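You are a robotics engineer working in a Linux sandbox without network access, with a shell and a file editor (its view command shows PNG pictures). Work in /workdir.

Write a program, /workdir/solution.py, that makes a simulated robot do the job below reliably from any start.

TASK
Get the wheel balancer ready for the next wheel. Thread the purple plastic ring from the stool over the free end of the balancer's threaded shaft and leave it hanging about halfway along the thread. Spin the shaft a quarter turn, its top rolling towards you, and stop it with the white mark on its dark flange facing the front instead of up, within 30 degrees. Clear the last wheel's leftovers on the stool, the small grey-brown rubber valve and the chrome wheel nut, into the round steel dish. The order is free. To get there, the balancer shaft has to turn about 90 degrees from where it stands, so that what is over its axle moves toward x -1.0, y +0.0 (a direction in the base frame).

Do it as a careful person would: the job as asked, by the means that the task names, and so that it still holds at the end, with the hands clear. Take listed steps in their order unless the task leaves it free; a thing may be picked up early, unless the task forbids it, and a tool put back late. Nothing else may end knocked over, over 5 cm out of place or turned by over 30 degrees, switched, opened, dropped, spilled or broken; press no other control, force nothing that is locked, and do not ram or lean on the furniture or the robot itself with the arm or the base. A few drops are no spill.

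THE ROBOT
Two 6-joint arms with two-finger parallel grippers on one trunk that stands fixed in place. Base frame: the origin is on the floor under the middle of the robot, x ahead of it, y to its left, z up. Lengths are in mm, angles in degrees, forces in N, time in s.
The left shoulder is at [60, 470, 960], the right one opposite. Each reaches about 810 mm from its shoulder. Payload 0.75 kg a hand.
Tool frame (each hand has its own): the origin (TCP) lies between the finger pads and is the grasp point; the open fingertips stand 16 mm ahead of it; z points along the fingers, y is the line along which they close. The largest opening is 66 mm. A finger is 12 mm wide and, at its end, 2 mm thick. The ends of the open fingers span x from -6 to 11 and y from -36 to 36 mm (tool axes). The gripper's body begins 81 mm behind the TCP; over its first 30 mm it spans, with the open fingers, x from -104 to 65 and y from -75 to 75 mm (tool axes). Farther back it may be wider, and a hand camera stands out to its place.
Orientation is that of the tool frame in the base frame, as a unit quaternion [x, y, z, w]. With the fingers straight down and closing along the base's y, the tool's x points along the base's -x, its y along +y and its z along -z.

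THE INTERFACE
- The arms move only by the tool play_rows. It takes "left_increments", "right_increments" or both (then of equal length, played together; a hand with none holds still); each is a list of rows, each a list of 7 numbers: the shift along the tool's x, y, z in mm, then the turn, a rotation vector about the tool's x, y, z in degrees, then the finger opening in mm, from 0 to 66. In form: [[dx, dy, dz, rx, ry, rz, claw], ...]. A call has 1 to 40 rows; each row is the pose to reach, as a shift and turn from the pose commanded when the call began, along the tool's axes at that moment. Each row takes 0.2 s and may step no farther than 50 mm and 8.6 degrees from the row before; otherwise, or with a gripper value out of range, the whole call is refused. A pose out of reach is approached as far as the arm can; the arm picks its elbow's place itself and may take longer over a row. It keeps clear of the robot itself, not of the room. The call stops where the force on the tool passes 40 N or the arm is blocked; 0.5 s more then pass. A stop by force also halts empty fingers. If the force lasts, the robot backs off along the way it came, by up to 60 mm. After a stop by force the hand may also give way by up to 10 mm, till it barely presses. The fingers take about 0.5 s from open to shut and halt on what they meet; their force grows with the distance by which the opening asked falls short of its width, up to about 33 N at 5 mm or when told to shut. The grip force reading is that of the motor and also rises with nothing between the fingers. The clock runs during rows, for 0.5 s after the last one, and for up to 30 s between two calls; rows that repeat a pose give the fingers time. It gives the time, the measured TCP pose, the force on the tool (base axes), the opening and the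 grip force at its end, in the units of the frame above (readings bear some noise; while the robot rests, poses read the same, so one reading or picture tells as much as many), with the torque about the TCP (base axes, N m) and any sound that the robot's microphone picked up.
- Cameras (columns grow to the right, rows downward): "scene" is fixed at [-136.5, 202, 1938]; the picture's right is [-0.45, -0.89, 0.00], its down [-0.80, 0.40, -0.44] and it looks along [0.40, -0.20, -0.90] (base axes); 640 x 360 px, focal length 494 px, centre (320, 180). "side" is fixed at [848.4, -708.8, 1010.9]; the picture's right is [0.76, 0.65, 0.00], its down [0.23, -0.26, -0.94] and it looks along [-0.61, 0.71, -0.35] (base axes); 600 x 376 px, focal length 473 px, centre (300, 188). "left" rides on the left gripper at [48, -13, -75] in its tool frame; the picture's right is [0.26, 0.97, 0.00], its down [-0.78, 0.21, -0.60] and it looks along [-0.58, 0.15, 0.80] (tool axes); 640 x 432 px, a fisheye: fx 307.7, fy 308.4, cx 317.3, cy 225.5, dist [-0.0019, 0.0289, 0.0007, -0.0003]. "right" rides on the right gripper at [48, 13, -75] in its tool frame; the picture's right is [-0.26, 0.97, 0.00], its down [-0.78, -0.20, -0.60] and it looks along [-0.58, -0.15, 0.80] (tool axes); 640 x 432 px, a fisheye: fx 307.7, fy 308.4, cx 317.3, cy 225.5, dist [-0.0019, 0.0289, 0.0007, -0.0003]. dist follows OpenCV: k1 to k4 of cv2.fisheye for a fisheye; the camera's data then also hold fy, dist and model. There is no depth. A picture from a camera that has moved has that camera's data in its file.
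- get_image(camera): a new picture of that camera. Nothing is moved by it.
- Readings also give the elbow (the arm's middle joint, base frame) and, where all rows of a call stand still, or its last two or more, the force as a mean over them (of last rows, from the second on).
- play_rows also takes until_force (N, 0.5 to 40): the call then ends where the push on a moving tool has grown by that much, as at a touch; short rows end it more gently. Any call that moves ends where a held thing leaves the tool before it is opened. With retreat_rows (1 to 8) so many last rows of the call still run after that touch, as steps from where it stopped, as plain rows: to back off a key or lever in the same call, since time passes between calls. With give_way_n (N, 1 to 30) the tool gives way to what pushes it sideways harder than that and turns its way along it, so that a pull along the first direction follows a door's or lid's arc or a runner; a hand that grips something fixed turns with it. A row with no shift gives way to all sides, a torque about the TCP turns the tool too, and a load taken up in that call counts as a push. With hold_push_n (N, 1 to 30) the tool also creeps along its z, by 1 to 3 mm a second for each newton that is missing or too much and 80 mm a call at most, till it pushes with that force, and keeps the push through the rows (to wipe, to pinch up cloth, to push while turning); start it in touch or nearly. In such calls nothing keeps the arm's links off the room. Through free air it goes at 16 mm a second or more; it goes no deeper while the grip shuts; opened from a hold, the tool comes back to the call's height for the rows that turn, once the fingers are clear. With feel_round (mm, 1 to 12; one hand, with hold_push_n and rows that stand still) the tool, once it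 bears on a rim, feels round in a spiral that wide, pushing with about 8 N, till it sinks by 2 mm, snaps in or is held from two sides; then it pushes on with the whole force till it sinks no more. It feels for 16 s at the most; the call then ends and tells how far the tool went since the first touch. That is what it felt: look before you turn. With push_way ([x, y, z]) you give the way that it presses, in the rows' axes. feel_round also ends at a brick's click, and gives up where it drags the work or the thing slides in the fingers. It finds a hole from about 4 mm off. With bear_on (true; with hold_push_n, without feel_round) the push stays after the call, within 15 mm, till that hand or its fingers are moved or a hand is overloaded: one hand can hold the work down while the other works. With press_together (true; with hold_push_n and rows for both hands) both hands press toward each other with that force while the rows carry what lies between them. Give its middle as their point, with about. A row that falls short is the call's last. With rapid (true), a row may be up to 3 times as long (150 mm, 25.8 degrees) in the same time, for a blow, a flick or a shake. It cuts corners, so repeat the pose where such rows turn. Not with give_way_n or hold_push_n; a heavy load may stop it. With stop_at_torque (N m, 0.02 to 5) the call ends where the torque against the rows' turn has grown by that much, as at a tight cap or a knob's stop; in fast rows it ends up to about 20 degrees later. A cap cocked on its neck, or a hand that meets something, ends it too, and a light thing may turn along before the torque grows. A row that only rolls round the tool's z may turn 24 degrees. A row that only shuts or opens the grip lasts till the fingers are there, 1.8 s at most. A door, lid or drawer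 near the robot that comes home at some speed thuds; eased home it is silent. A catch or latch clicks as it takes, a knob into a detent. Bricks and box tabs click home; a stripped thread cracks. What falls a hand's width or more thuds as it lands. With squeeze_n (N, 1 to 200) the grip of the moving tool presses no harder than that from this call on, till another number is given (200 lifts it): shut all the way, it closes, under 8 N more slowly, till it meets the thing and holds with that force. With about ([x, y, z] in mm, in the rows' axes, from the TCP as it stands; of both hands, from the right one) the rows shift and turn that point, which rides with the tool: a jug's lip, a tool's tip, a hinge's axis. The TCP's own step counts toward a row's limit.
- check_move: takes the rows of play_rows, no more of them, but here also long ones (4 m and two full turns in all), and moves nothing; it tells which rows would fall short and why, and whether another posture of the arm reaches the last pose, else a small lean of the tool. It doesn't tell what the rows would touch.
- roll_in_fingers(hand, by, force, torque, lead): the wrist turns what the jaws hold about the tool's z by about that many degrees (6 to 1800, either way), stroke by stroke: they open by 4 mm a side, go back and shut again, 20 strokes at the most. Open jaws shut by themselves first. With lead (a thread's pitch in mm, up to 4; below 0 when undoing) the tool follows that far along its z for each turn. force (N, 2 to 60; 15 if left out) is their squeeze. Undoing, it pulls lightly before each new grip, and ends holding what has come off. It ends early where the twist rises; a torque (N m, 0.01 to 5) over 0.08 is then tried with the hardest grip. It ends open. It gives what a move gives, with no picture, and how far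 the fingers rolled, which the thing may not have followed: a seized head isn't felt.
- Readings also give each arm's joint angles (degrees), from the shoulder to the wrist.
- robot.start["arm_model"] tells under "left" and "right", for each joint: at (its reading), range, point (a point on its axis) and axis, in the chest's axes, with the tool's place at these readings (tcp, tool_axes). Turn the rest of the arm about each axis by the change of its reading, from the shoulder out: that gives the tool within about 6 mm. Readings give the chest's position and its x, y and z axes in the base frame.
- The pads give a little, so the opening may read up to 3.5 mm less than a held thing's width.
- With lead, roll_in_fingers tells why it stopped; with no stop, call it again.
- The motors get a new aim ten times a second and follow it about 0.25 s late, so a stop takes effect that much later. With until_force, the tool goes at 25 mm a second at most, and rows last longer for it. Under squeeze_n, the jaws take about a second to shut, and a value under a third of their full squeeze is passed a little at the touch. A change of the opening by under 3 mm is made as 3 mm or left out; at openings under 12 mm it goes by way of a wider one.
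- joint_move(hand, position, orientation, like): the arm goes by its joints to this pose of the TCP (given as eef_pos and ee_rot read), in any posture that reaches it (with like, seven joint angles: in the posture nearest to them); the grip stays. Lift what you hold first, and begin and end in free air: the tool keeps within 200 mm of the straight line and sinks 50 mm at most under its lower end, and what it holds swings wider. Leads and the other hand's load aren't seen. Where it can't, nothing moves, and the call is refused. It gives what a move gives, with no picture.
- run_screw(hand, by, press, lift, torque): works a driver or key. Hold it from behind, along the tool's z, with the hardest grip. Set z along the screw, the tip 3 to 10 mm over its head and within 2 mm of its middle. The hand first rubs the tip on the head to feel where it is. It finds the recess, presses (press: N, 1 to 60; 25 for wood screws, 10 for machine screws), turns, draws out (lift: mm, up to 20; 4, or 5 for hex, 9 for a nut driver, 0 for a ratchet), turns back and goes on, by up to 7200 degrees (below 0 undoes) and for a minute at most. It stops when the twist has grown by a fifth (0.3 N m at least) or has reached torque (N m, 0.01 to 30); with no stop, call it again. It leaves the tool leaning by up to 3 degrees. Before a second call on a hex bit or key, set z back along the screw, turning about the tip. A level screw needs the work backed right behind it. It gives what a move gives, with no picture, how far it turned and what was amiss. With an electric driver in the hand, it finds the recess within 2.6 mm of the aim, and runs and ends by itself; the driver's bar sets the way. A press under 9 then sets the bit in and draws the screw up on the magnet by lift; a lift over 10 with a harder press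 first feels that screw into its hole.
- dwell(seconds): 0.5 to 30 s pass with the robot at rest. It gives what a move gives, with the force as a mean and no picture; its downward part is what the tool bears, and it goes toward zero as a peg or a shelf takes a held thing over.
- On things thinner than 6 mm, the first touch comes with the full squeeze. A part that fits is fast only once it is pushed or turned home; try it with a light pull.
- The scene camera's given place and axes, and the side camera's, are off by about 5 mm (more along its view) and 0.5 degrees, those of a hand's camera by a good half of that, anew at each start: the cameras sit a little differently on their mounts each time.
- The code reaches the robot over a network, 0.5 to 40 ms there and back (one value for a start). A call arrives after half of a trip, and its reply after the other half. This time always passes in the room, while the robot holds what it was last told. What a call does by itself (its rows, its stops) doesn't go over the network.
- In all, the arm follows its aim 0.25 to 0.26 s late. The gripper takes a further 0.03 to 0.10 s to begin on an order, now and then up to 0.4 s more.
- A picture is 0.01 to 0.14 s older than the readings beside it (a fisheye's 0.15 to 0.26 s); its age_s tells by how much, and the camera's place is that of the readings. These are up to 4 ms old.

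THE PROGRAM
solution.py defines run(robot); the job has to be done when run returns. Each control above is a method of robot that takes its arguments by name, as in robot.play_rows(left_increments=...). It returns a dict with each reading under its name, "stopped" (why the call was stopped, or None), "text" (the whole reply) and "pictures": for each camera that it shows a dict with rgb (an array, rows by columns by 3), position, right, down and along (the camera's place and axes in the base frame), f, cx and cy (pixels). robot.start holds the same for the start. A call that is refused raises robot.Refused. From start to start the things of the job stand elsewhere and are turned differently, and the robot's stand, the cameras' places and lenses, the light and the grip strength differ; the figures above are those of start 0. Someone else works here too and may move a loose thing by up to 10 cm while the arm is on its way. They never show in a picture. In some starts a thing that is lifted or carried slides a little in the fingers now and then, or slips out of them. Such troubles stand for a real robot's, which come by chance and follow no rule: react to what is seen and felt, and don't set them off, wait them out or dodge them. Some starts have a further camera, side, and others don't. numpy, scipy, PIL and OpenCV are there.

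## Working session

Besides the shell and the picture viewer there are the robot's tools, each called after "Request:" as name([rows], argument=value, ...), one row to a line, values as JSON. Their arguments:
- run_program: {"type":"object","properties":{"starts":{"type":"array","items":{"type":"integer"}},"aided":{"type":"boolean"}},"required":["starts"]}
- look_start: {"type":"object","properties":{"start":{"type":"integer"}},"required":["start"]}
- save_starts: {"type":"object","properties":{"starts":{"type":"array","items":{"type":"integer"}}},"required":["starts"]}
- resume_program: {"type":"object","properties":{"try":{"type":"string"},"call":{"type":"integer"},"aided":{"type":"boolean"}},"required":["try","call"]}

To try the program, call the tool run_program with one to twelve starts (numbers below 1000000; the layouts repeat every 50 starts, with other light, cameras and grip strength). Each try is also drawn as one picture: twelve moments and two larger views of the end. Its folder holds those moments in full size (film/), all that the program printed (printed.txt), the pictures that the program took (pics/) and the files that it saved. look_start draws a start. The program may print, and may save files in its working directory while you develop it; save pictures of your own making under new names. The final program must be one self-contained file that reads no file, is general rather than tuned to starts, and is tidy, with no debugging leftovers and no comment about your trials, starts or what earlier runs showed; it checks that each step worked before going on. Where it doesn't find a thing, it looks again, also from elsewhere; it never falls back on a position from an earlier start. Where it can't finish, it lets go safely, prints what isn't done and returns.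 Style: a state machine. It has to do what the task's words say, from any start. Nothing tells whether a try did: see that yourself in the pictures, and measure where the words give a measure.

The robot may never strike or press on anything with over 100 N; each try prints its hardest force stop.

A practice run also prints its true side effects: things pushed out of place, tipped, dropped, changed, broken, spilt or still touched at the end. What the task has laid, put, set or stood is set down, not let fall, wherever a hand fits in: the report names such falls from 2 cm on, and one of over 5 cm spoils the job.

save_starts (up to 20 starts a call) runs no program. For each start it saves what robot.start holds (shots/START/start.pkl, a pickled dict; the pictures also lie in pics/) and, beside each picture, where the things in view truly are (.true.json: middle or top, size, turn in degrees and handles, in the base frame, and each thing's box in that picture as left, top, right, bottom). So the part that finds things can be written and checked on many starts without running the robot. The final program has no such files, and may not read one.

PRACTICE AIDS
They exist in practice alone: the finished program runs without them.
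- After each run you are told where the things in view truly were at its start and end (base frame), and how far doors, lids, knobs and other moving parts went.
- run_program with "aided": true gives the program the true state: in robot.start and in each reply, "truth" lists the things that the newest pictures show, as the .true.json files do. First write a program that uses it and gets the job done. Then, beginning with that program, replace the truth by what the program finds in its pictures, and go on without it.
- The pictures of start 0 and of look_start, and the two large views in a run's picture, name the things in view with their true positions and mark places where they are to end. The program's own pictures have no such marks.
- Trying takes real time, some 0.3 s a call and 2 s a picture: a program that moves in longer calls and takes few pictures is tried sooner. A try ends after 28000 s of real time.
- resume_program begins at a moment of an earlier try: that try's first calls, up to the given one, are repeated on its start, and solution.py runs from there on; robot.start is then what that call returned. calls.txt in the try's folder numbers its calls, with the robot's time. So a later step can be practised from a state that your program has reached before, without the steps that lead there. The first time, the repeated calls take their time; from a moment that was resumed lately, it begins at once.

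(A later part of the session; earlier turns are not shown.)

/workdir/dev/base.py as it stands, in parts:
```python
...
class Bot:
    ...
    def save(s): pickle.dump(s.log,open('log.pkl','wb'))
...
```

View /workdir/runs/039_start182/film.png

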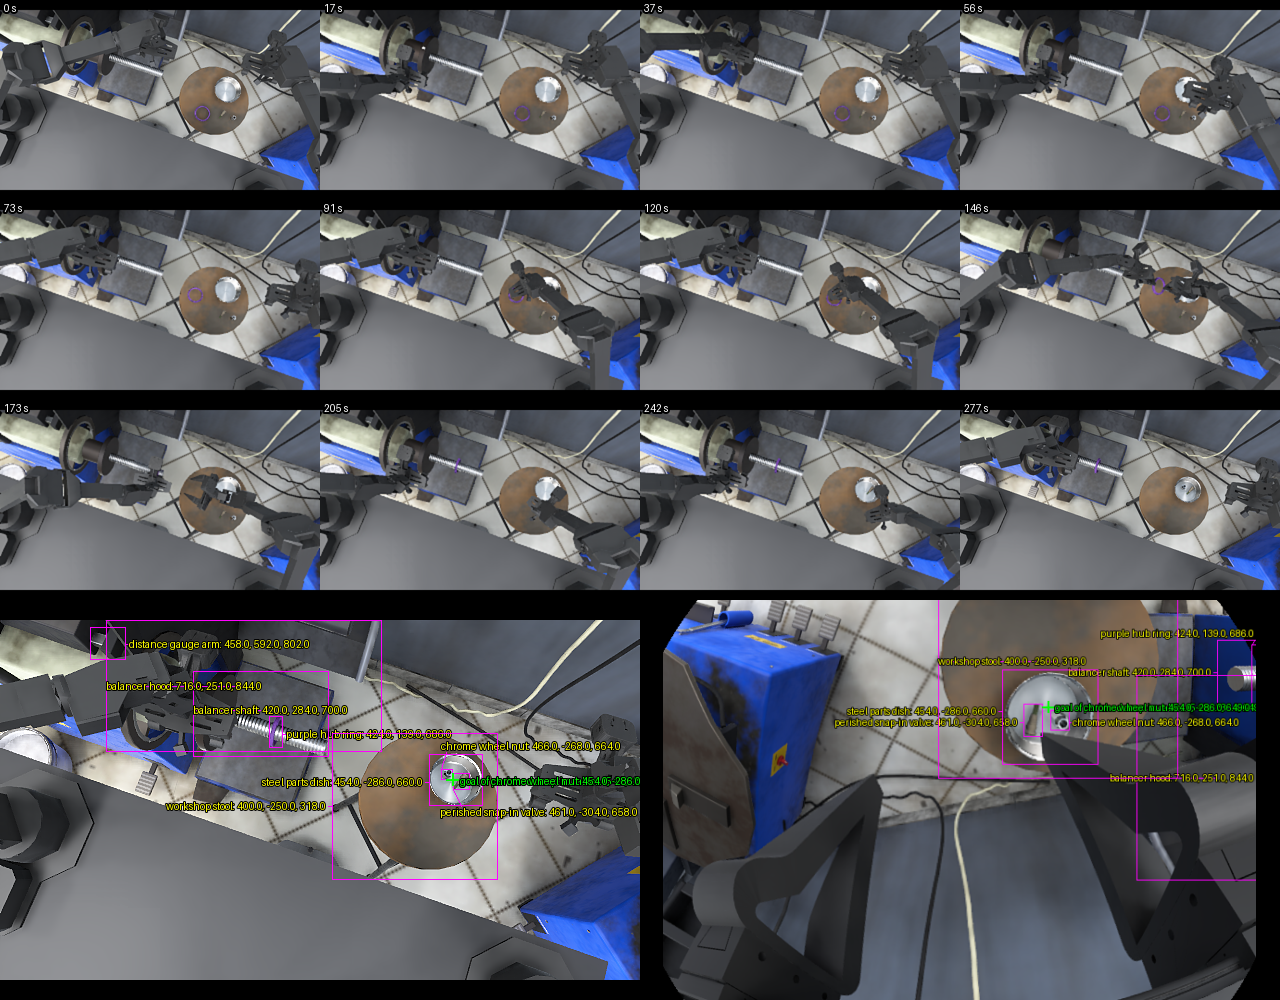

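View /workdir/runs/039_start177/film.png

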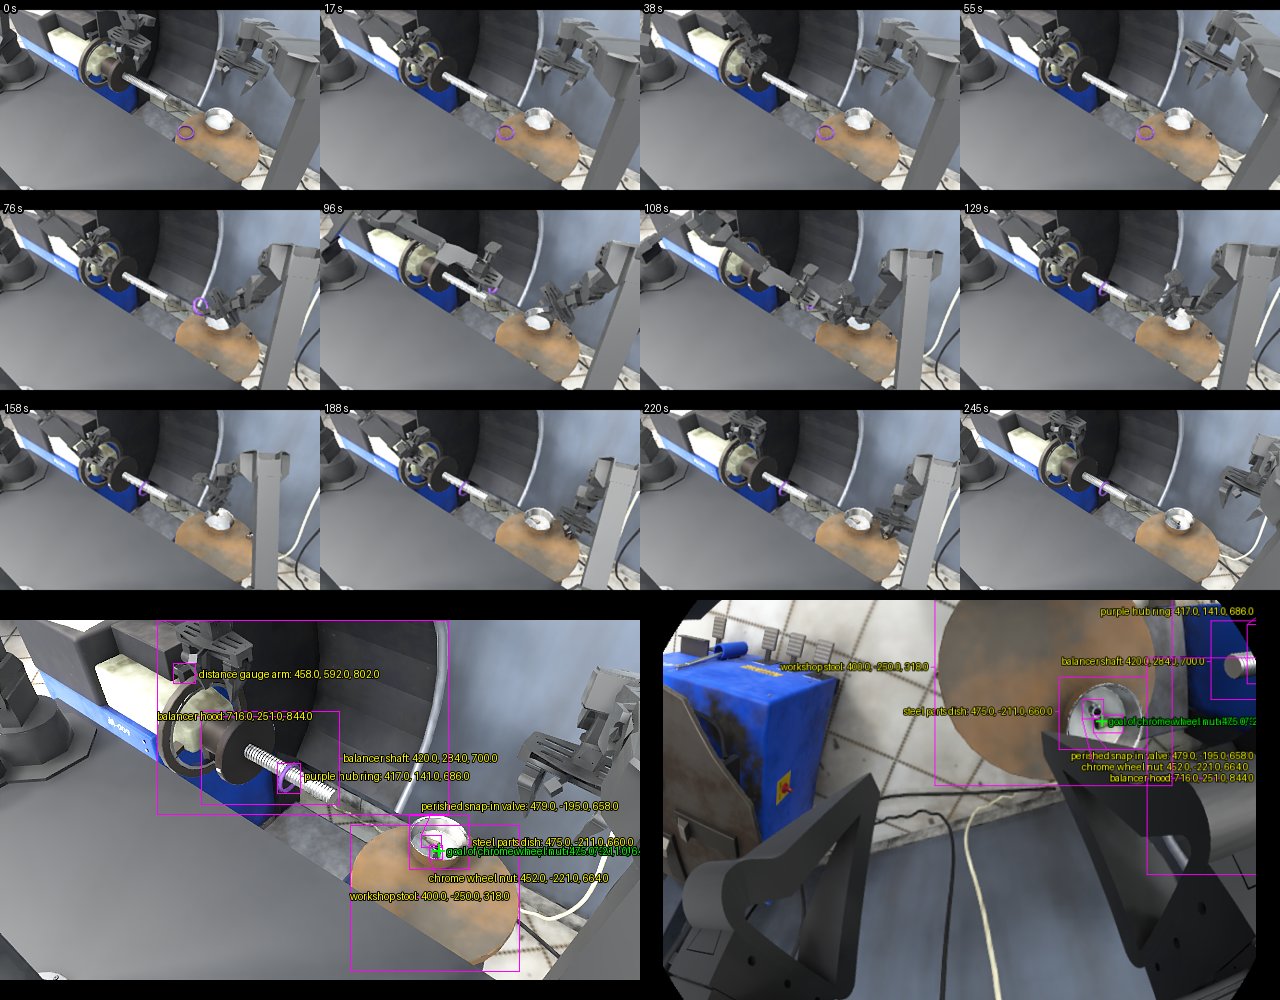

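```bash
cd /workdir && cmp solution.py /tmp/solution_038.py && echo same; for s in 177 182; do echo == $s; cat runs/039_start$s/printed.txt; grep get_image runs/039_start$s/calls.txt | tr '\n' ';' | sed 's/ get_image//g'; echo; ls runs/039_start$s/pics/*.png | xargs -n1 basename | tr '\n' ' '; echo; done
```

```text
same
== 177
Setback in PICK: stopped in row 5 (right hand): the held thing left the tool; the commanded pose is now the measured one
1 0.1 s;4 2.4 s;7 7.3 s;9 9.4 s;14 18.0 s;17 21.5 s;30 47.3 s;32 48.8 s;35 50.8 s;39 59.0 s;41 61.8 s;46 69.4 s;48 73.9 s;52 80.8 s;54 83.3 s;56 85.7 s;65 101.5 s;67 104.8 s;69 107.6 s;71 109.4 s;73 111.0 s;82 126.5 s;88 134.7 s;92 143.0 s;94 146.2 s;100 157.9 s;110 172.7 s;114 180.8 s;116 183.1 s;131 203.7 s;135 211.2 s;137 213.5 s;144 225.5 s;146 227.0 s;156 241.4 s;
000_left.png 000_right.png 000_scene.png 000_side.png 001_left.png 004_left.png 008_left.png 010_left.png 017_left.png 020_left.png 037_left.png 039_right.png 043_right.png 048_right.png 051_right.png 057_right.png 059_right.png 064_left.png 067_left.png 069_left.png 081_right.png 083_right.png 086_right.png 088_right.png 090_right.png 101_left.png 108_right.png 113_right.png 115_right.png 123_right.png 134_right.png 139_right.png 141_right.png 158_right.png 163_right.png 165_right.png 173_right.png 175_right.png 186_right.png 
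== 182
Setback in PICK: the ring is no longer where it was seen
Setback in OFFER_RING: the ring is not between the fingers
1 0.0 s;4 3.0 s;7 8.0 s;9 9.9 s;14 18.3 s;17 21.8 s;28 45.7 s;30 47.3 s;33 49.4 s;36 51.6 s;40 59.4 s;42 62.9 s;52 75.4 s;56 83.1 s;58 85.9 s;63 93.9 s;65 98.4 s;73 108.9 s;77 116.8 s;79 119.6 s;85 128.3 s;87 132.9 s;91 138.6 s;93 141.2 s;95 143.6 s;104 160.7 s;106 163.7 s;108 166.7 s;110 168.4 s;112 169.9 s;121 185.4 s;127 193.9 s;131 201.2 s;133 204.6 s;140 216.5 s;150 232.0 s;154 239.8 s;156 242.1 s;162 253.6 s;172 268.9 s;
000_left.png 000_right.png 000_scene.png 000_side.png 001_left.png 004_left.png 008_left.png 010_left.png 017_left.png 020_left.png 035_left.png 037_right.png 041_right.png 044_right.png 049_right.png 052_right.png 064_right.png 069_right.png 072_right.png 078_right.png 081_right.png 090_right.png 095_right.png 098_right.png 105_right.png 107_right.png 112_left.png 114_left.png 116_left.png 127_right.png 130_right.png 132_right.png 134_right.png 136_right.png 147_left.png 154_right.png 158_right.png 161_right.png 169_right.png 180_right.png 184_right.png 187_right.png 193_right.png 204_right.png 
```

```bash
cd /workdir && python3 - <<'E'
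from PIL import Image
f=['039_start182/pics/072_right','039_start182/pics/078_right','039_start182/pics/081_right','039_start182/pics/090_right','039_start177/pics/141_right','039_start177/pics/165_right']
im=Image.new('RGB',(3*480,2*324))
for i,n in enumerate(f): im.paste(Image.open(f'runs/{n}.png').resize((480,324)),(i%3*480,i//3*324))
im.save('m.png')
E
```

```text
(no output)
```

View /workdir/m.png

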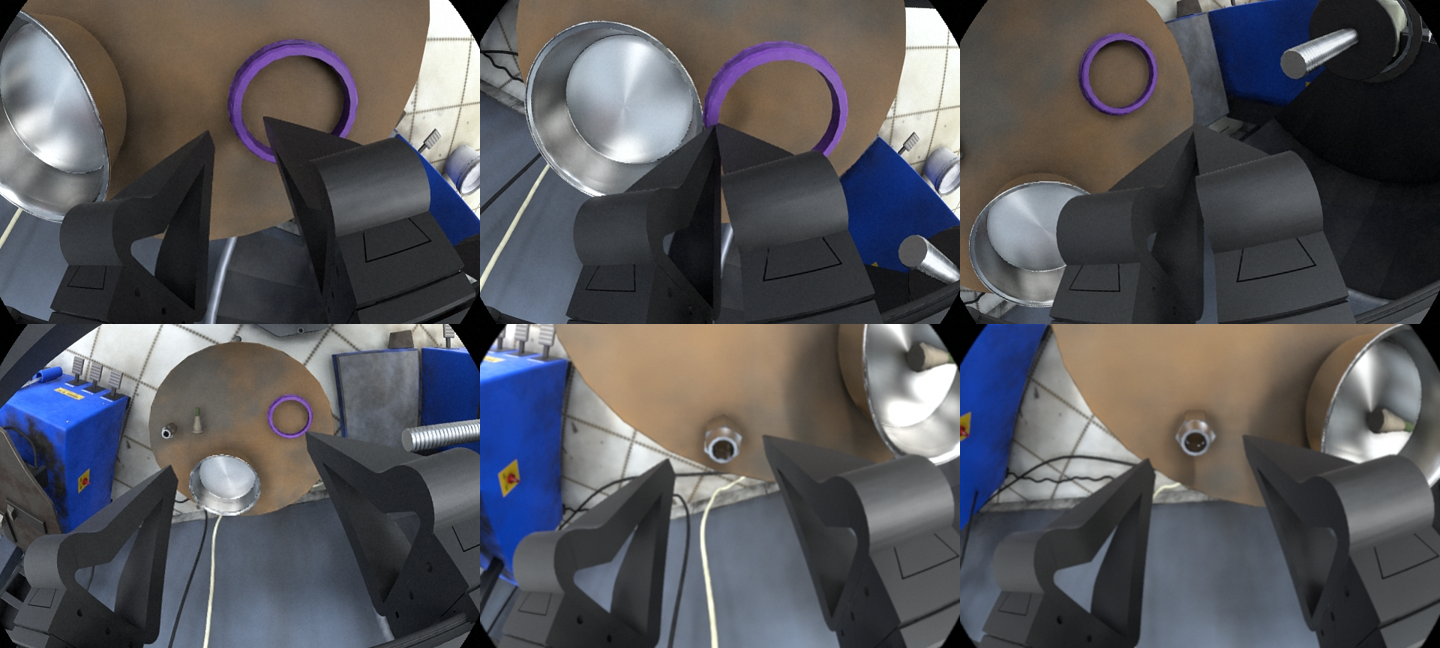

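Request:
run_program(starts=[184,185,186,187,188,189,190,191,192,193,194,198])

```text
start 184: the program ran to its end; ended at 222 s after 141 calls; force stops 0; side effects: none; picture: runs/040_start184/film.png
truly, at the start (base frame, mm): purple hub ring middle [335.0, -297.0, 640.0], turned 83.0 degrees; balancer shaft thread top [420.0, 190.0, 718.0], turned 0.0 degrees; balancer shaft middle [420.0, 334.0, 700.0], turned to 0.0 degrees (shut 0.0, open 360.0); perished snap-in valve middle [307.0, -229.0, 644.0], turned 96.0 degrees; top dish top [458.0, -152.0, 649.0], turned 1.0 degrees; chrome wheel nut middle [436.0, -267.0, 650.0], turned 44.0 degrees; steel parts dish middle [458.0, -152.0, 660.0], turned 1.0 degrees; workshop stool middle [400.0, -200.0, 318.0], turned -90.0 degrees
truly, at the end (base frame, mm): purple hub ring middle [421.0, 182.0, 687.0], turned -173.0 degrees; balancer shaft thread top [420.0, 190.0, 718.0], turned 0.0 degrees; balancer shaft middle [420.0, 334.0, 700.0], turned to 87.6 degrees (shut 0.0, open 360.0); perished snap-in valve middle [477.0, -150.0, 658.0], turned 94.0 degrees; top dish top [458.0, -152.0, 649.0], turned 1.0 degrees; chrome wheel nut middle [441.0, -157.0, 664.0], turned 30.0 degrees; steel parts dish middle [458.0, -152.0, 660.0], turned 1.0 degrees; balancer hood middle [716.0, 301.0, 844.0], turned to 72.0 degrees (shut 0.0, open 72.0)
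truly, parts that move: balancer shaft turns from 0 (shut) to 360 (open) degrees: 0 at the start, 0 to 87.6 on the way, 87.6 at the end; balancer hood turns from 0 (shut) to 72 (open) degrees: 72 at the start, 72 to 72 on the way, 72 at the end; distance gauge arm slides from 0 (shut) to 190 (open) mm: -0 at the start, -0 to -0 on the way, -0 at the end

start 185: the program ran to its end; ended at 229 s after 145 calls; force stops 0; side effects: none; picture: runs/040_start185/film.png
truly, at the start (base frame, mm): purple hub ring middle [292.0, -207.0, 640.0], turned 25.0 degrees; balancer shaft thread top [420.0, 140.0, 718.0], turned 0.0 degrees; balancer shaft middle [420.0, 284.0, 700.0], turned to 0.0 degrees (shut 0.0, open 360.0); perished snap-in valve middle [331.0, -313.0, 644.0], turned -123.0 degrees; top dish top [464.0, -206.0, 649.0], turned 20.0 degrees; chrome wheel nut middle [394.0, -313.0, 650.0], turned -18.0 degrees; steel parts dish middle [464.0, -206.0, 660.0], turned 20.0 degrees; balancer hood middle [716.0, 251.0, 844.0], turned to 72.0 degrees (shut 0.0, open 72.0); workshop stool middle [400.0, -250.0, 318.0], turned -90.0 degrees
truly, at the end (base frame, mm): purple hub ring middle [417.0, 142.0, 686.0], turned 3.0 degrees; balancer shaft thread top [420.0, 140.0, 718.0], turned 0.0 degrees; balancer shaft middle [420.0, 284.0, 700.0], turned to 93.9 degrees (shut 0.0, open 360.0); perished snap-in valve middle [476.0, -218.0, 658.0], turned -123.0 degrees; top dish top [464.0, -206.0, 649.0], turned 20.0 degrees; chrome wheel nut middle [478.0, -189.0, 664.0], turned 40.0 degrees; steel parts dish middle [464.0, -206.0, 660.0], turned 20.0 degrees; balancer hood middle [716.0, 251.0, 844.0], turned to 72.0 degrees (shut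 0.0, open 72.0); workshop stool middle [400.0, -250.0, 318.0], turned -90.0 degrees; distance gauge arm middle [458.0, 592.0, 802.0], slid to -0.0 (shut 0.0, open 190.0)
truly, parts that move: balancer shaft turns from 0 (shut) to 360 (open) degrees: 0 at the start, 0 to 93.9 on the way, 93.9 at the end; balancer hood turns from 0 (shut) to 72 (open) degrees: 72 at the start, 72 to 72 on the way, 72 at the end; distance gauge arm slides from 0 (shut) to 190 (open) mm: -0 at the start, -0 to -0 on the way, -0 at the end

start 186: the program ran to its end; ended at 234 s after 145 calls; force stops 0; side effects: none; picture: runs/040_start186/film.png
truly, at the start (base frame, mm): purple hub ring middle [303.0, -175.0, 640.0], turned 174.0 degrees; balancer shaft thread top [370.0, 140.0, 718.0], turned 0.0 degrees; balancer shaft middle [370.0, 284.0, 700.0], turned to 0.0 degrees (shut 0.0, open 360.0); perished snap-in valve middle [310.0, -238.0, 644.0], turned -74.0 degrees; top dish top [430.0, -199.0, 649.0], turned 78.0 degrees; chrome wheel nut middle [444.0, -333.0, 650.0], turned 174.0 degrees; steel parts dish middle [430.0, -199.0, 660.0], turned 78.0 degrees; workshop stool middle [350.0, -250.0, 318.0], turned -90.0 degrees; balancer hood middle [666.0, 251.0, 844.0], turned to 72.0 degrees (shut 0.0, open 72.0)
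truly, at the end (base frame, mm): purple hub ring middle [371.0, 131.0, 687.0], turned -4.0 degrees; balancer shaft thread top [370.0, 140.0, 718.0], turned 0.0 degrees; balancer shaft middle [370.0, 284.0, 700.0], turned to 86.1 degrees (shut 0.0, open 360.0); perished snap-in valve middle [448.0, -202.0, 658.0], turned -94.0 degrees; top dish top [430.0, -199.0, 649.0], turned 78.0 degrees; chrome wheel nut middle [418.0, -184.0, 664.0], turned -122.0 degrees; steel parts dish middle [430.0, -199.0, 660.0], turned 78.0 degrees; balancer hood middle [666.0, 251.0, 844.0], turned to 72.0 degrees (shut 0.0, open 72.0); distance gauge arm middle [408.0, 592.0, 802.0], slid to -0.0 (shut 0.0, open 190.0); workshop stool middle [350.0, -250.0, 318.0], turned -90.0 degrees
truly, parts that move: balancer shaft turns from 0 (shut) to 360 (open) degrees: 0 at the start, 0 to 86.1 on the way, 86.1 at the end; balancer hood turns from 0 (shut) to 72 (open) degrees: 72 at the start, 72 to 72 on the way, 72 at the end; distance gauge arm slides from 0 (shut) to 190 (open) mm: -0 at the start, -0 to -0 on the way, -0 at the end

start 187: the program ran to its end; ended at 224 s after 143 calls; force stops 0; side effects: none; picture: runs/040_start187/film.png
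truly, at the start (base frame, mm): purple hub ring middle [338.0, -240.0, 640.0], turned -175.0 degrees; balancer shaft thread top [420.0, 90.0, 718.0], turned 0.0 degrees; balancer shaft middle [420.0, 234.0, 700.0], turned to 0.0 degrees (shut 0.0, open 360.0); perished snap-in valve middle [463.0, -367.0, 644.0], turned -7.0 degrees; top dish top [474.0, -261.0, 649.0], turned 170.0 degrees; chrome wheel nut middle [398.0, -393.0, 650.0], turned -31.0 degrees; steel parts dish middle [474.0, -261.0, 660.0], turned 170.0 degrees; workshop stool middle [400.0, -300.0, 318.0], turned -90.0 degrees; balancer hood middle [716.0, 201.0, 844.0], turned to 72.0 degrees (shut 0.0, open 72.0)
truly, at the end (base frame, mm): purple hub ring middle [422.0, 83.0, 686.0], turned 173.0 degrees; balancer shaft thread top [420.0, 90.0, 718.0], turned 0.0 degrees; balancer shaft middle [420.0, 234.0, 700.0], turned to 89.3 degrees (shut 0.0, open 360.0); perished snap-in valve middle [470.0, -241.0, 658.0], turned -7.0 degrees; top dish top [474.0, -261.0, 649.0], turned 170.0 degrees; chrome wheel nut middle [481.0, -270.0, 664.0], turned -30.0 degrees; steel parts dish middle [474.0, -261.0, 660.0], turned 170.0 degrees; balancer hood middle [716.0, 201.0, 844.0], turned to 72.0 degrees (shut 0.0, open 72.0); workshop stool middle [400.0, -300.0, 318.0], turned -90.0 degrees
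truly, parts that move: balancer shaft turns from 0 (shut) to 360 (open) degrees: 0 at the start, 0 to 89.3 on the way, 89.3 at the end; balancer hood turns from 0 (shut) to 72 (open) degrees: 72 at the start, 72 to 72 on the way, 72 at the end; distance gauge arm slides from 0 (shut) to 190 (open) mm: -0 at the start, -0 to -0 on the way, -0 at the end

start 188: the program ran to its end; ended at 217 s after 139 calls; force stops 0; side effects: none; picture: runs/040_start188/film.png
truly, at the start (base frame, mm): purple hub ring middle [341.0, -229.0, 640.0], turned 149.0 degrees; balancer shaft thread top [420.0, 90.0, 718.0], turned 0.0 degrees; balancer shaft middle [420.0, 234.0, 700.0], turned to 0.0 degrees (shut 0.0, open 360.0); perished snap-in valve middle [365.0, -399.0, 644.0], turned -22.0 degrees; top dish top [496.0, -270.0, 649.0], turned -177.0 degrees; chrome wheel nut middle [434.0, -385.0, 650.0], turned 147.0 degrees; steel parts dish middle [496.0, -270.0, 660.0], turned -177.0 degrees; workshop stool middle [400.0, -300.0, 318.0], turned -90.0 degrees; balancer hood middle [716.0, 201.0, 844.0], turned to 72.0 degrees (shut 0.0, open 72.0)
truly, at the end (base frame, mm): purple hub ring middle [421.0, 82.0, 686.0], turned -176.0 degrees; balancer shaft thread top [420.0, 90.0, 718.0], turned 0.0 degrees; balancer shaft middle [420.0, 234.0, 700.0], turned to 88.2 degrees (shut 0.0, open 360.0); perished snap-in valve middle [494.0, -290.0, 658.0], turned -21.0 degrees; top dish top [496.0, -270.0, 649.0], turned -177.0 degrees; chrome wheel nut middle [517.0, -256.0, 664.0], turned 158.0 degrees; steel parts dish middle [496.0, -270.0, 660.0], turned -177.0 degrees; distance gauge arm middle [457.0, 542.0, 802.0], slid to -0.0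 (shut 0.0, open 190.0); balancer hood middle [716.0, 201.0, 844.0], turned to 72.0 degrees (shut 0.0, open 72.0); workshop stool middle [400.0, -300.0, 318.0], turned -90.0 degrees
truly, parts that move: balancer shaft turns from 0 (shut) to 360 (open) degrees: 0 at the start, -0.1 to 88.2 on the way, 88.2 at the end; balancer hood turns from 0 (shut) to 72 (open) degrees: 72 at the start, 72 to 72 on the way, 72 at the end; distance gauge arm slides from 0 (shut) to 190 (open) mm: -0 at the start, -0 to -0 on the way, -0 at the end

start 189: the program ran to its end; ended at 225 s after 141 calls; force stops 0; side effects: none; picture: runs/040_start189/film.png
truly, at the start (base frame, mm): purple hub ring middle [322.0, -144.0, 640.0], turned 157.0 degrees; balancer shaft thread top [420.0, 190.0, 718.0], turned 0.0 degrees; balancer shaft middle [420.0, 334.0, 700.0], turned to 0.0 degrees (shut 0.0, open 360.0); perished snap-in valve middle [455.0, -290.0, 644.0], turned 134.0 degrees; top dish top [487.0, -149.0, 649.0], turned 90.0 degrees; chrome wheel nut middle [314.0, -220.0, 650.0], turned 67.0 degrees; steel parts dish middle [487.0, -149.0, 660.0], turned 90.0 degrees; balancer hood middle [716.0, 301.0, 844.0], turned to 72.0 degrees (shut 0.0, open 72.0); workshop stool middle [400.0, -200.0, 318.0], turned -90.0 degrees
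truly, at the end (base frame, mm): purple hub ring middle [420.0, 194.0, 687.0], turned 176.0 degrees; balancer shaft thread top [420.0, 190.0, 718.0], turned 0.0 degrees; balancer shaft middle [420.0, 334.0, 700.0], turned to 91.0 degrees (shut 0.0, open 360.0); perished snap-in valve middle [492.0, -132.0, 658.0], turned 152.0 degrees; top dish top [487.0, -149.0, 649.0], turned 90.0 degrees; chrome wheel nut middle [503.0, -156.0, 664.0], turned 5.0 degrees; steel parts dish middle [487.0, -149.0, 660.0], turned 90.0 degrees; balancer hood middle [716.0, 301.0, 844.0], turned to 72.0 degrees (shut 0.0, open 72.0)
truly, parts that move: balancer shaft turns from 0 (shut) to 360 (open) degrees: 0 at the start, 0 to 91 on the way, 91 at the end; balancer hood turns from 0 (shut) to 72 (open) degrees: 72 at the start, 72 to 72 on the way, 72 at the end; distance gauge arm slides from 0 (shut) to 190 (open) mm: -0 at the start, -0 to -0 on the way, -0 at the end; wheel balancer main switch turns from 0 (shut) to 90 (open) degrees: 90 at the start, 90 to 90 on the way, 90 at the end

start 190: the program ran to its end; ended at 242 s after 155 calls; force stops 0; side effects: none; picture: runs/040_start190/film.png
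truly, at the start (base frame, mm): purple hub ring middle [267.0, -240.0, 640.0], turned 152.0 degrees; balancer shaft thread top [370.0, 140.0, 718.0], turned 0.0 degrees; balancer shaft middle [370.0, 284.0, 700.0], turned to 0.0 degrees (shut 0.0, open 360.0); perished snap-in valve middle [297.0, -373.0, 644.0], turned -97.0 degrees; top dish top [414.0, -202.0, 649.0], turned 128.0 degrees; chrome wheel nut middle [459.0, -330.0, 650.0], turned -168.0 degrees; steel parts dish middle [414.0, -202.0, 660.0], turned 128.0 degrees; workshop stool middle [350.0, -250.0, 318.0], turned -90.0 degrees; balancer hood middle [666.0, 251.0, 844.0], turned to 72.0 degrees (shut 0.0, open 72.0)
truly, at the end (base frame, mm): purple hub ring middle [374.0, 138.0, 686.0], turned 175.0 degrees; balancer shaft thread top [370.0, 140.0, 718.0], turned 0.0 degrees; balancer shaft middle [370.0, 284.0, 700.0], turned to 93.8 degrees (shut 0.0, open 360.0); perished snap-in valve middle [399.0, -202.0, 658.0], turned -96.0 degrees; top dish top [414.0, -202.0, 649.0], turned 128.0 degrees; chrome wheel nut middle [435.0, -204.0, 664.0], turned 170.0 degrees; steel parts dish middle [414.0, -202.0, 660.0], turned 128.0 degrees; balancer hood middle [666.0, 251.0, 844.0], turned to 72.0 degrees (shut 0.0, open 72.0); workshop stool middle [350.0, -250.0, 318.0], turned -90.0 degrees
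truly, parts that move: balancer shaft turns from 0 (shut) to 360 (open) degrees: 0 at the start, 0 to 93.8 on the way, 93.8 at the end; balancer hood turns from 0 (shut) to 72 (open) degrees: 72 at the start, 72 to 72 on the way, 72 at the end; distance gauge arm slides from 0 (shut) to 190 (open) mm: -0 at the start, -0 to -0 on the way, -0 at the end
Setback in PICK: the ring is no longer where it was seen

start 191: the program ran to its end; ended at 218 s after 132 calls; force stops 0; side effects: none; picture: runs/040_start191/film.png
truly, at the start (base frame, mm): purple hub ring middle [419.0, -146.0, 640.0], turned -2.0 degrees; balancer shaft thread top [520.0, 240.0, 718.0], turned 0.0 degrees; balancer shaft middle [520.0, 384.0, 700.0], turned to 0.0 degrees (shut 0.0, open 360.0); perished snap-in valve middle [415.0, -247.0, 644.0], turned -49.0 degrees; top dish top [550.0, -130.0, 649.0], turned -90.0 degrees; chrome wheel nut middle [481.0, -265.0, 650.0], turned -142.0 degrees; steel parts dish middle [550.0, -130.0, 660.0], turned -90.0 degrees; workshop stool middle [500.0, -150.0, 318.0], turned -90.0 degrees
truly, at the end (base frame, mm): purple hub ring middle [524.0, 239.0, 686.0], turned 0.0 degrees; balancer shaft thread top [520.0, 240.0, 718.0], turned 0.0 degrees; balancer shaft middle [520.0, 384.0, 700.0], turned to 89.9 degrees (shut 0.0, open 360.0); perished snap-in valve middle [566.0, -123.0, 658.0], turned 12.0 degrees; top dish top [550.0, -130.0, 649.0], turned -90.0 degrees; chrome wheel nut middle [535.0, -136.0, 664.0], turned -151.0 degrees; steel parts dish middle [550.0, -130.0, 660.0], turned -90.0 degrees
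truly, parts that move: balancer shaft turns from 0 (shut) to 360 (open) degrees: 0 at the start, 0 to 89.9 on the way, 89.9 at the end; balancer hood turns from 0 (shut) to 72 (open) degrees: 72 at the start, 72 to 72 on the way, 72 at the end; distance gauge arm slides from 0 (shut) to 190 (open) mm: -0 at the start, -0 to -0 on the way, -0 at the end

start 192: the program ran to its end; ended at 231 s after 143 calls; force stops 0; side effects: none; picture: runs/040_start192/film.png
truly, at the start (base frame, mm): purple hub ring middle [358.0, -154.0, 640.0], turned 113.0 degrees; balancer shaft thread top [470.0, 190.0, 718.0], turned 0.0 degrees; balancer shaft middle [470.0, 334.0, 700.0], turned to 0.0 degrees (shut 0.0, open 360.0); perished snap-in valve middle [371.0, -312.0, 644.0], turned -9.0 degrees; top dish top [515.0, -163.0, 649.0], turned 169.0 degrees; chrome wheel nut middle [455.0, -320.0, 650.0], turned -179.0 degrees; steel parts dish middle [515.0, -163.0, 660.0], turned 169.0 degrees; workshop stool middle [450.0, -200.0, 318.0], turned -90.0 degrees
truly, at the end (base frame, mm): purple hub ring middle [471.0, 197.0, 687.0], turned -178.0 degrees; balancer shaft thread top [470.0, 190.0, 718.0], turned 0.0 degrees; balancer shaft middle [470.0, 334.0, 700.0], turned to 88.1 degrees (shut 0.0, open 360.0); perished snap-in valve middle [517.0, -179.0, 658.0], turned -8.0 degrees; top dish top [515.0, -163.0, 649.0], turned 169.0 degrees; chrome wheel nut middle [512.0, -142.0, 664.0], turned 170.0 degrees; steel parts dish middle [515.0, -163.0, 660.0], turned 169.0 degrees
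truly, parts that move: balancer shaft turns from 0 (shut) to 360 (open) degrees: 0 at the start, 0 to 88.1 on the way, 88.1 at the end; balancer hood turns from 0 (shut) to 72 (open) degrees: 72 at the start, 72 to 72 on the way, 72 at the end; distance gauge arm slides from 0 (shut) to 190 (open) mm: -0 at the start, -0 to -0 on the way, -0 at the end

start 193: the program ran to its end; ended at 257 s after 157 calls; force stops 0; side effects: none; picture: runs/040_start193/film.png
truly, at the start (base frame, mm): purple hub ring middle [331.0, -181.0, 640.0], turned 42.0 degrees; balancer shaft thread top [420.0, 190.0, 718.0], turned 0.0 degrees; balancer shaft middle [420.0, 334.0, 700.0], turned to 0.0 degrees (shut 0.0, open 360.0); perished snap-in valve middle [321.0, -271.0, 644.0], turned -70.0 degrees; top dish top [450.0, -130.0, 649.0], turned -89.0 degrees; chrome wheel nut middle [465.0, -320.0, 650.0], turned 157.0 degrees; steel parts dish middle [450.0, -130.0, 660.0], turned -89.0 degrees; balancer hood middle [716.0, 301.0, 844.0], turned to 72.0 degrees (shut 0.0, open 72.0)
truly, at the end (base frame, mm): purple hub ring middle [418.0, 193.0, 686.0], turned -3.0 degrees; balancer shaft thread top [420.0, 190.0, 718.0], turned 0.0 degrees; balancer shaft middle [420.0, 334.0, 700.0], turned to 92.8 degrees (shut 0.0, open 360.0); perished snap-in valve middle [432.0, -141.0, 658.0], turned -70.0 degrees; top dish top [450.0, -130.0, 649.0], turned -89.0 degrees; chrome wheel nut middle [467.0, -124.0, 664.0], turned 151.0 degrees; steel parts dish middle [450.0, -130.0, 660.0], turned -89.0 degrees; balancer hood middle [716.0, 301.0, 844.0], turned to 72.0 degrees (shut 0.0, open 72.0)
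truly, parts that move: balancer shaft turns from 0 (shut) to 360 (open) degrees: 0 at the start, 0 to 92.8 on the way, 92.8 at the end; balancer hood turns from 0 (shut) to 72 (open) degrees: 72 at the start, 72 to 72 on the way, 72 at the end; distance gauge arm slides from 0 (shut) to 190 (open) mm: -0 at the start, -0 to -0 on the way, -0 at the end
Setback in PICK: stopped in row 7 (right hand): the held thing left the tool; the commanded pose is now the measured one

start 194: the program ran to its end; ended at 244 s after 153 calls; force stops 0; side effects: none; picture: runs/040_start194/film.png
truly, at the start (base frame, mm): purple hub ring middle [337.0, -186.0, 640.0], turned 18.0 degrees; balancer shaft thread top [470.0, 190.0, 718.0], turned 0.0 degrees; balancer shaft middle [470.0, 334.0, 700.0], turned to 0.0 degrees (shut 0.0, open 360.0); perished snap-in valve middle [414.0, -245.0, 644.0], turned 172.0 degrees; top dish top [543.0, -200.0, 649.0], turned 162.0 degrees; chrome wheel nut middle [329.0, -272.0, 650.0], turned 108.0 degrees; steel parts dish middle [543.0, -200.0, 660.0], turned 162.0 degrees
truly, at the end (base frame, mm): purple hub ring middle [474.0, 190.0, 686.0], turned 1.0 degrees; balancer shaft thread top [470.0, 190.0, 718.0], turned 0.0 degrees; balancer shaft middle [470.0, 334.0, 700.0], turned to 91.3 degrees (shut 0.0, open 360.0); perished snap-in valve middle [530.0, -218.0, 658.0], turned 153.0 degrees; top dish top [543.0, -200.0, 649.0], turned 162.0 degrees; chrome wheel nut middle [554.0, -194.0, 664.0], turned 104.0 degrees; steel parts dish middle [543.0, -200.0, 660.0], turned 162.0 degrees
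truly, parts that move: balancer shaft turns from 0 (shut) to 360 (open) degrees: 0 at the start, 0 to 91.3 on the way, 91.3 at the end; balancer hood turns from 0 (shut) to 72 (open) degrees: 72 at the start, 72 to 72 on the way, 72 at the end; distance gauge arm slides from 0 (shut) to 190 (open) mm: -0 at the start, -0 to -0 on the way, -0 at the end

start 198: the program ran to its end; ended at 224 s after 140 calls; force stops 0; side effects: none; picture: runs/040_start198/film.png
truly, at the start (base frame, mm): purple hub ring middle [328.0, -209.0, 640.0], turned -7.0 degrees; balancer shaft thread top [420.0, 140.0, 718.0], turned 0.0 degrees; balancer shaft middle [420.0, 284.0, 700.0], turned to 0.0 degrees (shut 0.0, open 360.0); perished snap-in valve middle [436.0, -358.0, 644.0], turned -145.0 degrees; top dish top [463.0, -185.0, 649.0], turned 179.0 degrees; chrome wheel nut middle [297.0, -307.0, 650.0], turned 65.0 degrees; steel parts dish middle [463.0, -185.0, 660.0], turned 179.0 degrees; workshop stool middle [400.0, -250.0, 318.0], turned -90.0 degrees
truly, at the end (base frame, mm): purple hub ring middle [424.0, 144.0, 686.0], turned 4.0 degrees; balancer shaft thread top [420.0, 140.0, 718.0], turned 0.0 degrees; balancer shaft middle [420.0, 284.0, 700.0], turned to 90.9 degrees (shut 0.0, open 360.0); perished snap-in valve middle [469.0, -203.0, 658.0], turned -144.0 degrees; top dish top [463.0, -185.0, 649.0], turned 179.0 degrees; chrome wheel nut middle [468.0, -171.0, 664.0], turned 120.0 degrees; steel parts dish middle [463.0, -185.0, 660.0], turned 179.0 degrees; balancer hood middle [716.0, 251.0, 844.0], turned to 72.0 degrees (shut 0.0, open 72.0); workshop stool middle [400.0, -250.0, 318.0], turned -90.0 degrees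; distance gauge arm middle [457.0, 592.0, 802.0], slid to -0.0 (shut 0.0, open 190.0)
truly, parts that move: balancer shaft turns from 0 (shut) to 360 (open) degrees: 0 at the start, 0 to 90.9 on the way, 90.9 at the end; balancer hood turns from 0 (shut) to 72 (open) degrees: 72 at the start, 72 to 72 on the way, 72 at the end; distance gauge arm slides from 0 (shut) to 190 (open) mm: -0 at the start, -0 to -0 on the way, -0 at the end
```

```bash
cd /workdir && cmp solution.py /tmp/solution_038.py && echo same; python3 - <<'E'
from PIL import Image, ImageDraw
import glob,os
f=sorted(glob.glob('runs/040_start193/pics/*_right.png'))[1:]
n=len(f); c=6; r=-(-n//c)
im=Image.new('RGB',(c*256,r*173))
for i,p in enumerate(f):
    t=Image.open(p).convert('RGB').resize((256,173)); ImageDraw.Draw(t).text((30,2),os.path.basename(p)[:3],fill=(255,255,0)); im.paste(t,(i%c*256,i//c*173))
im.save('m.png')
E
```

```text
same
```

View /workdir/m.png

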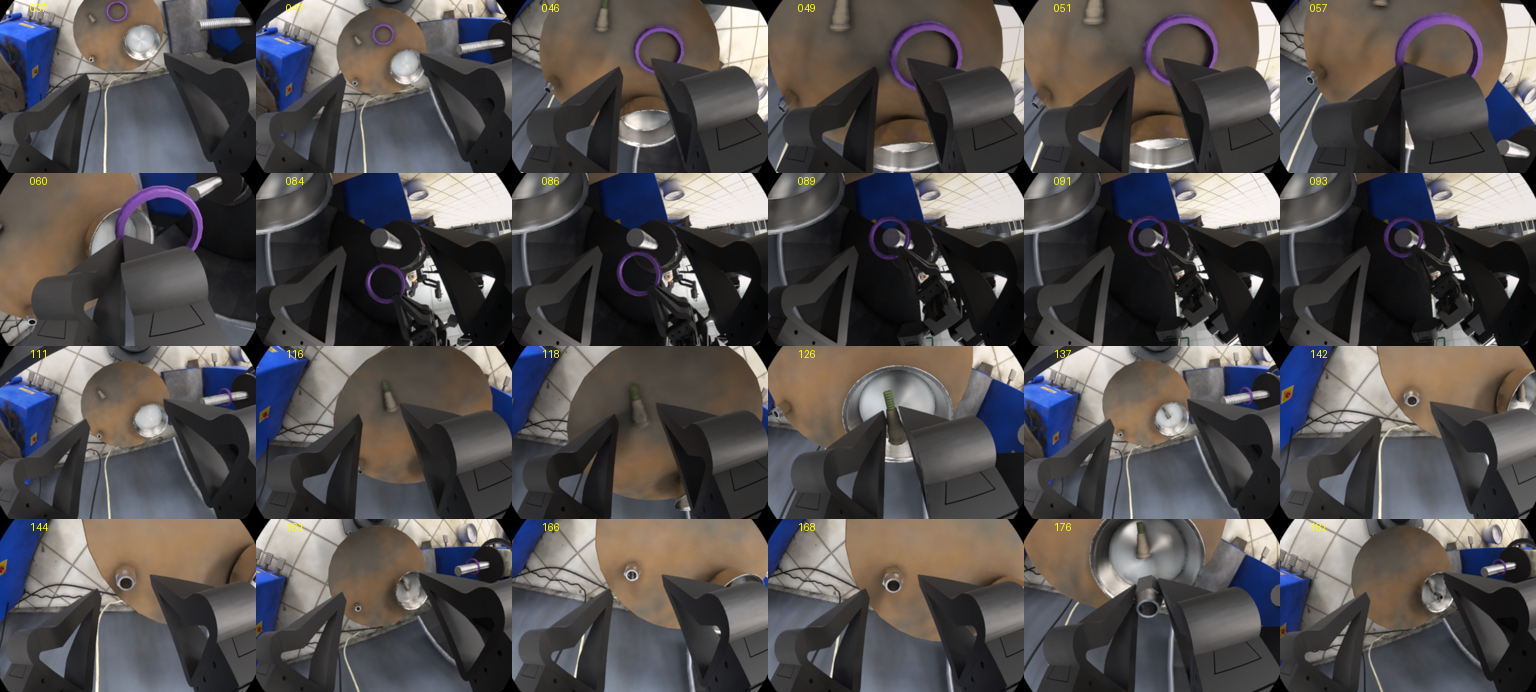

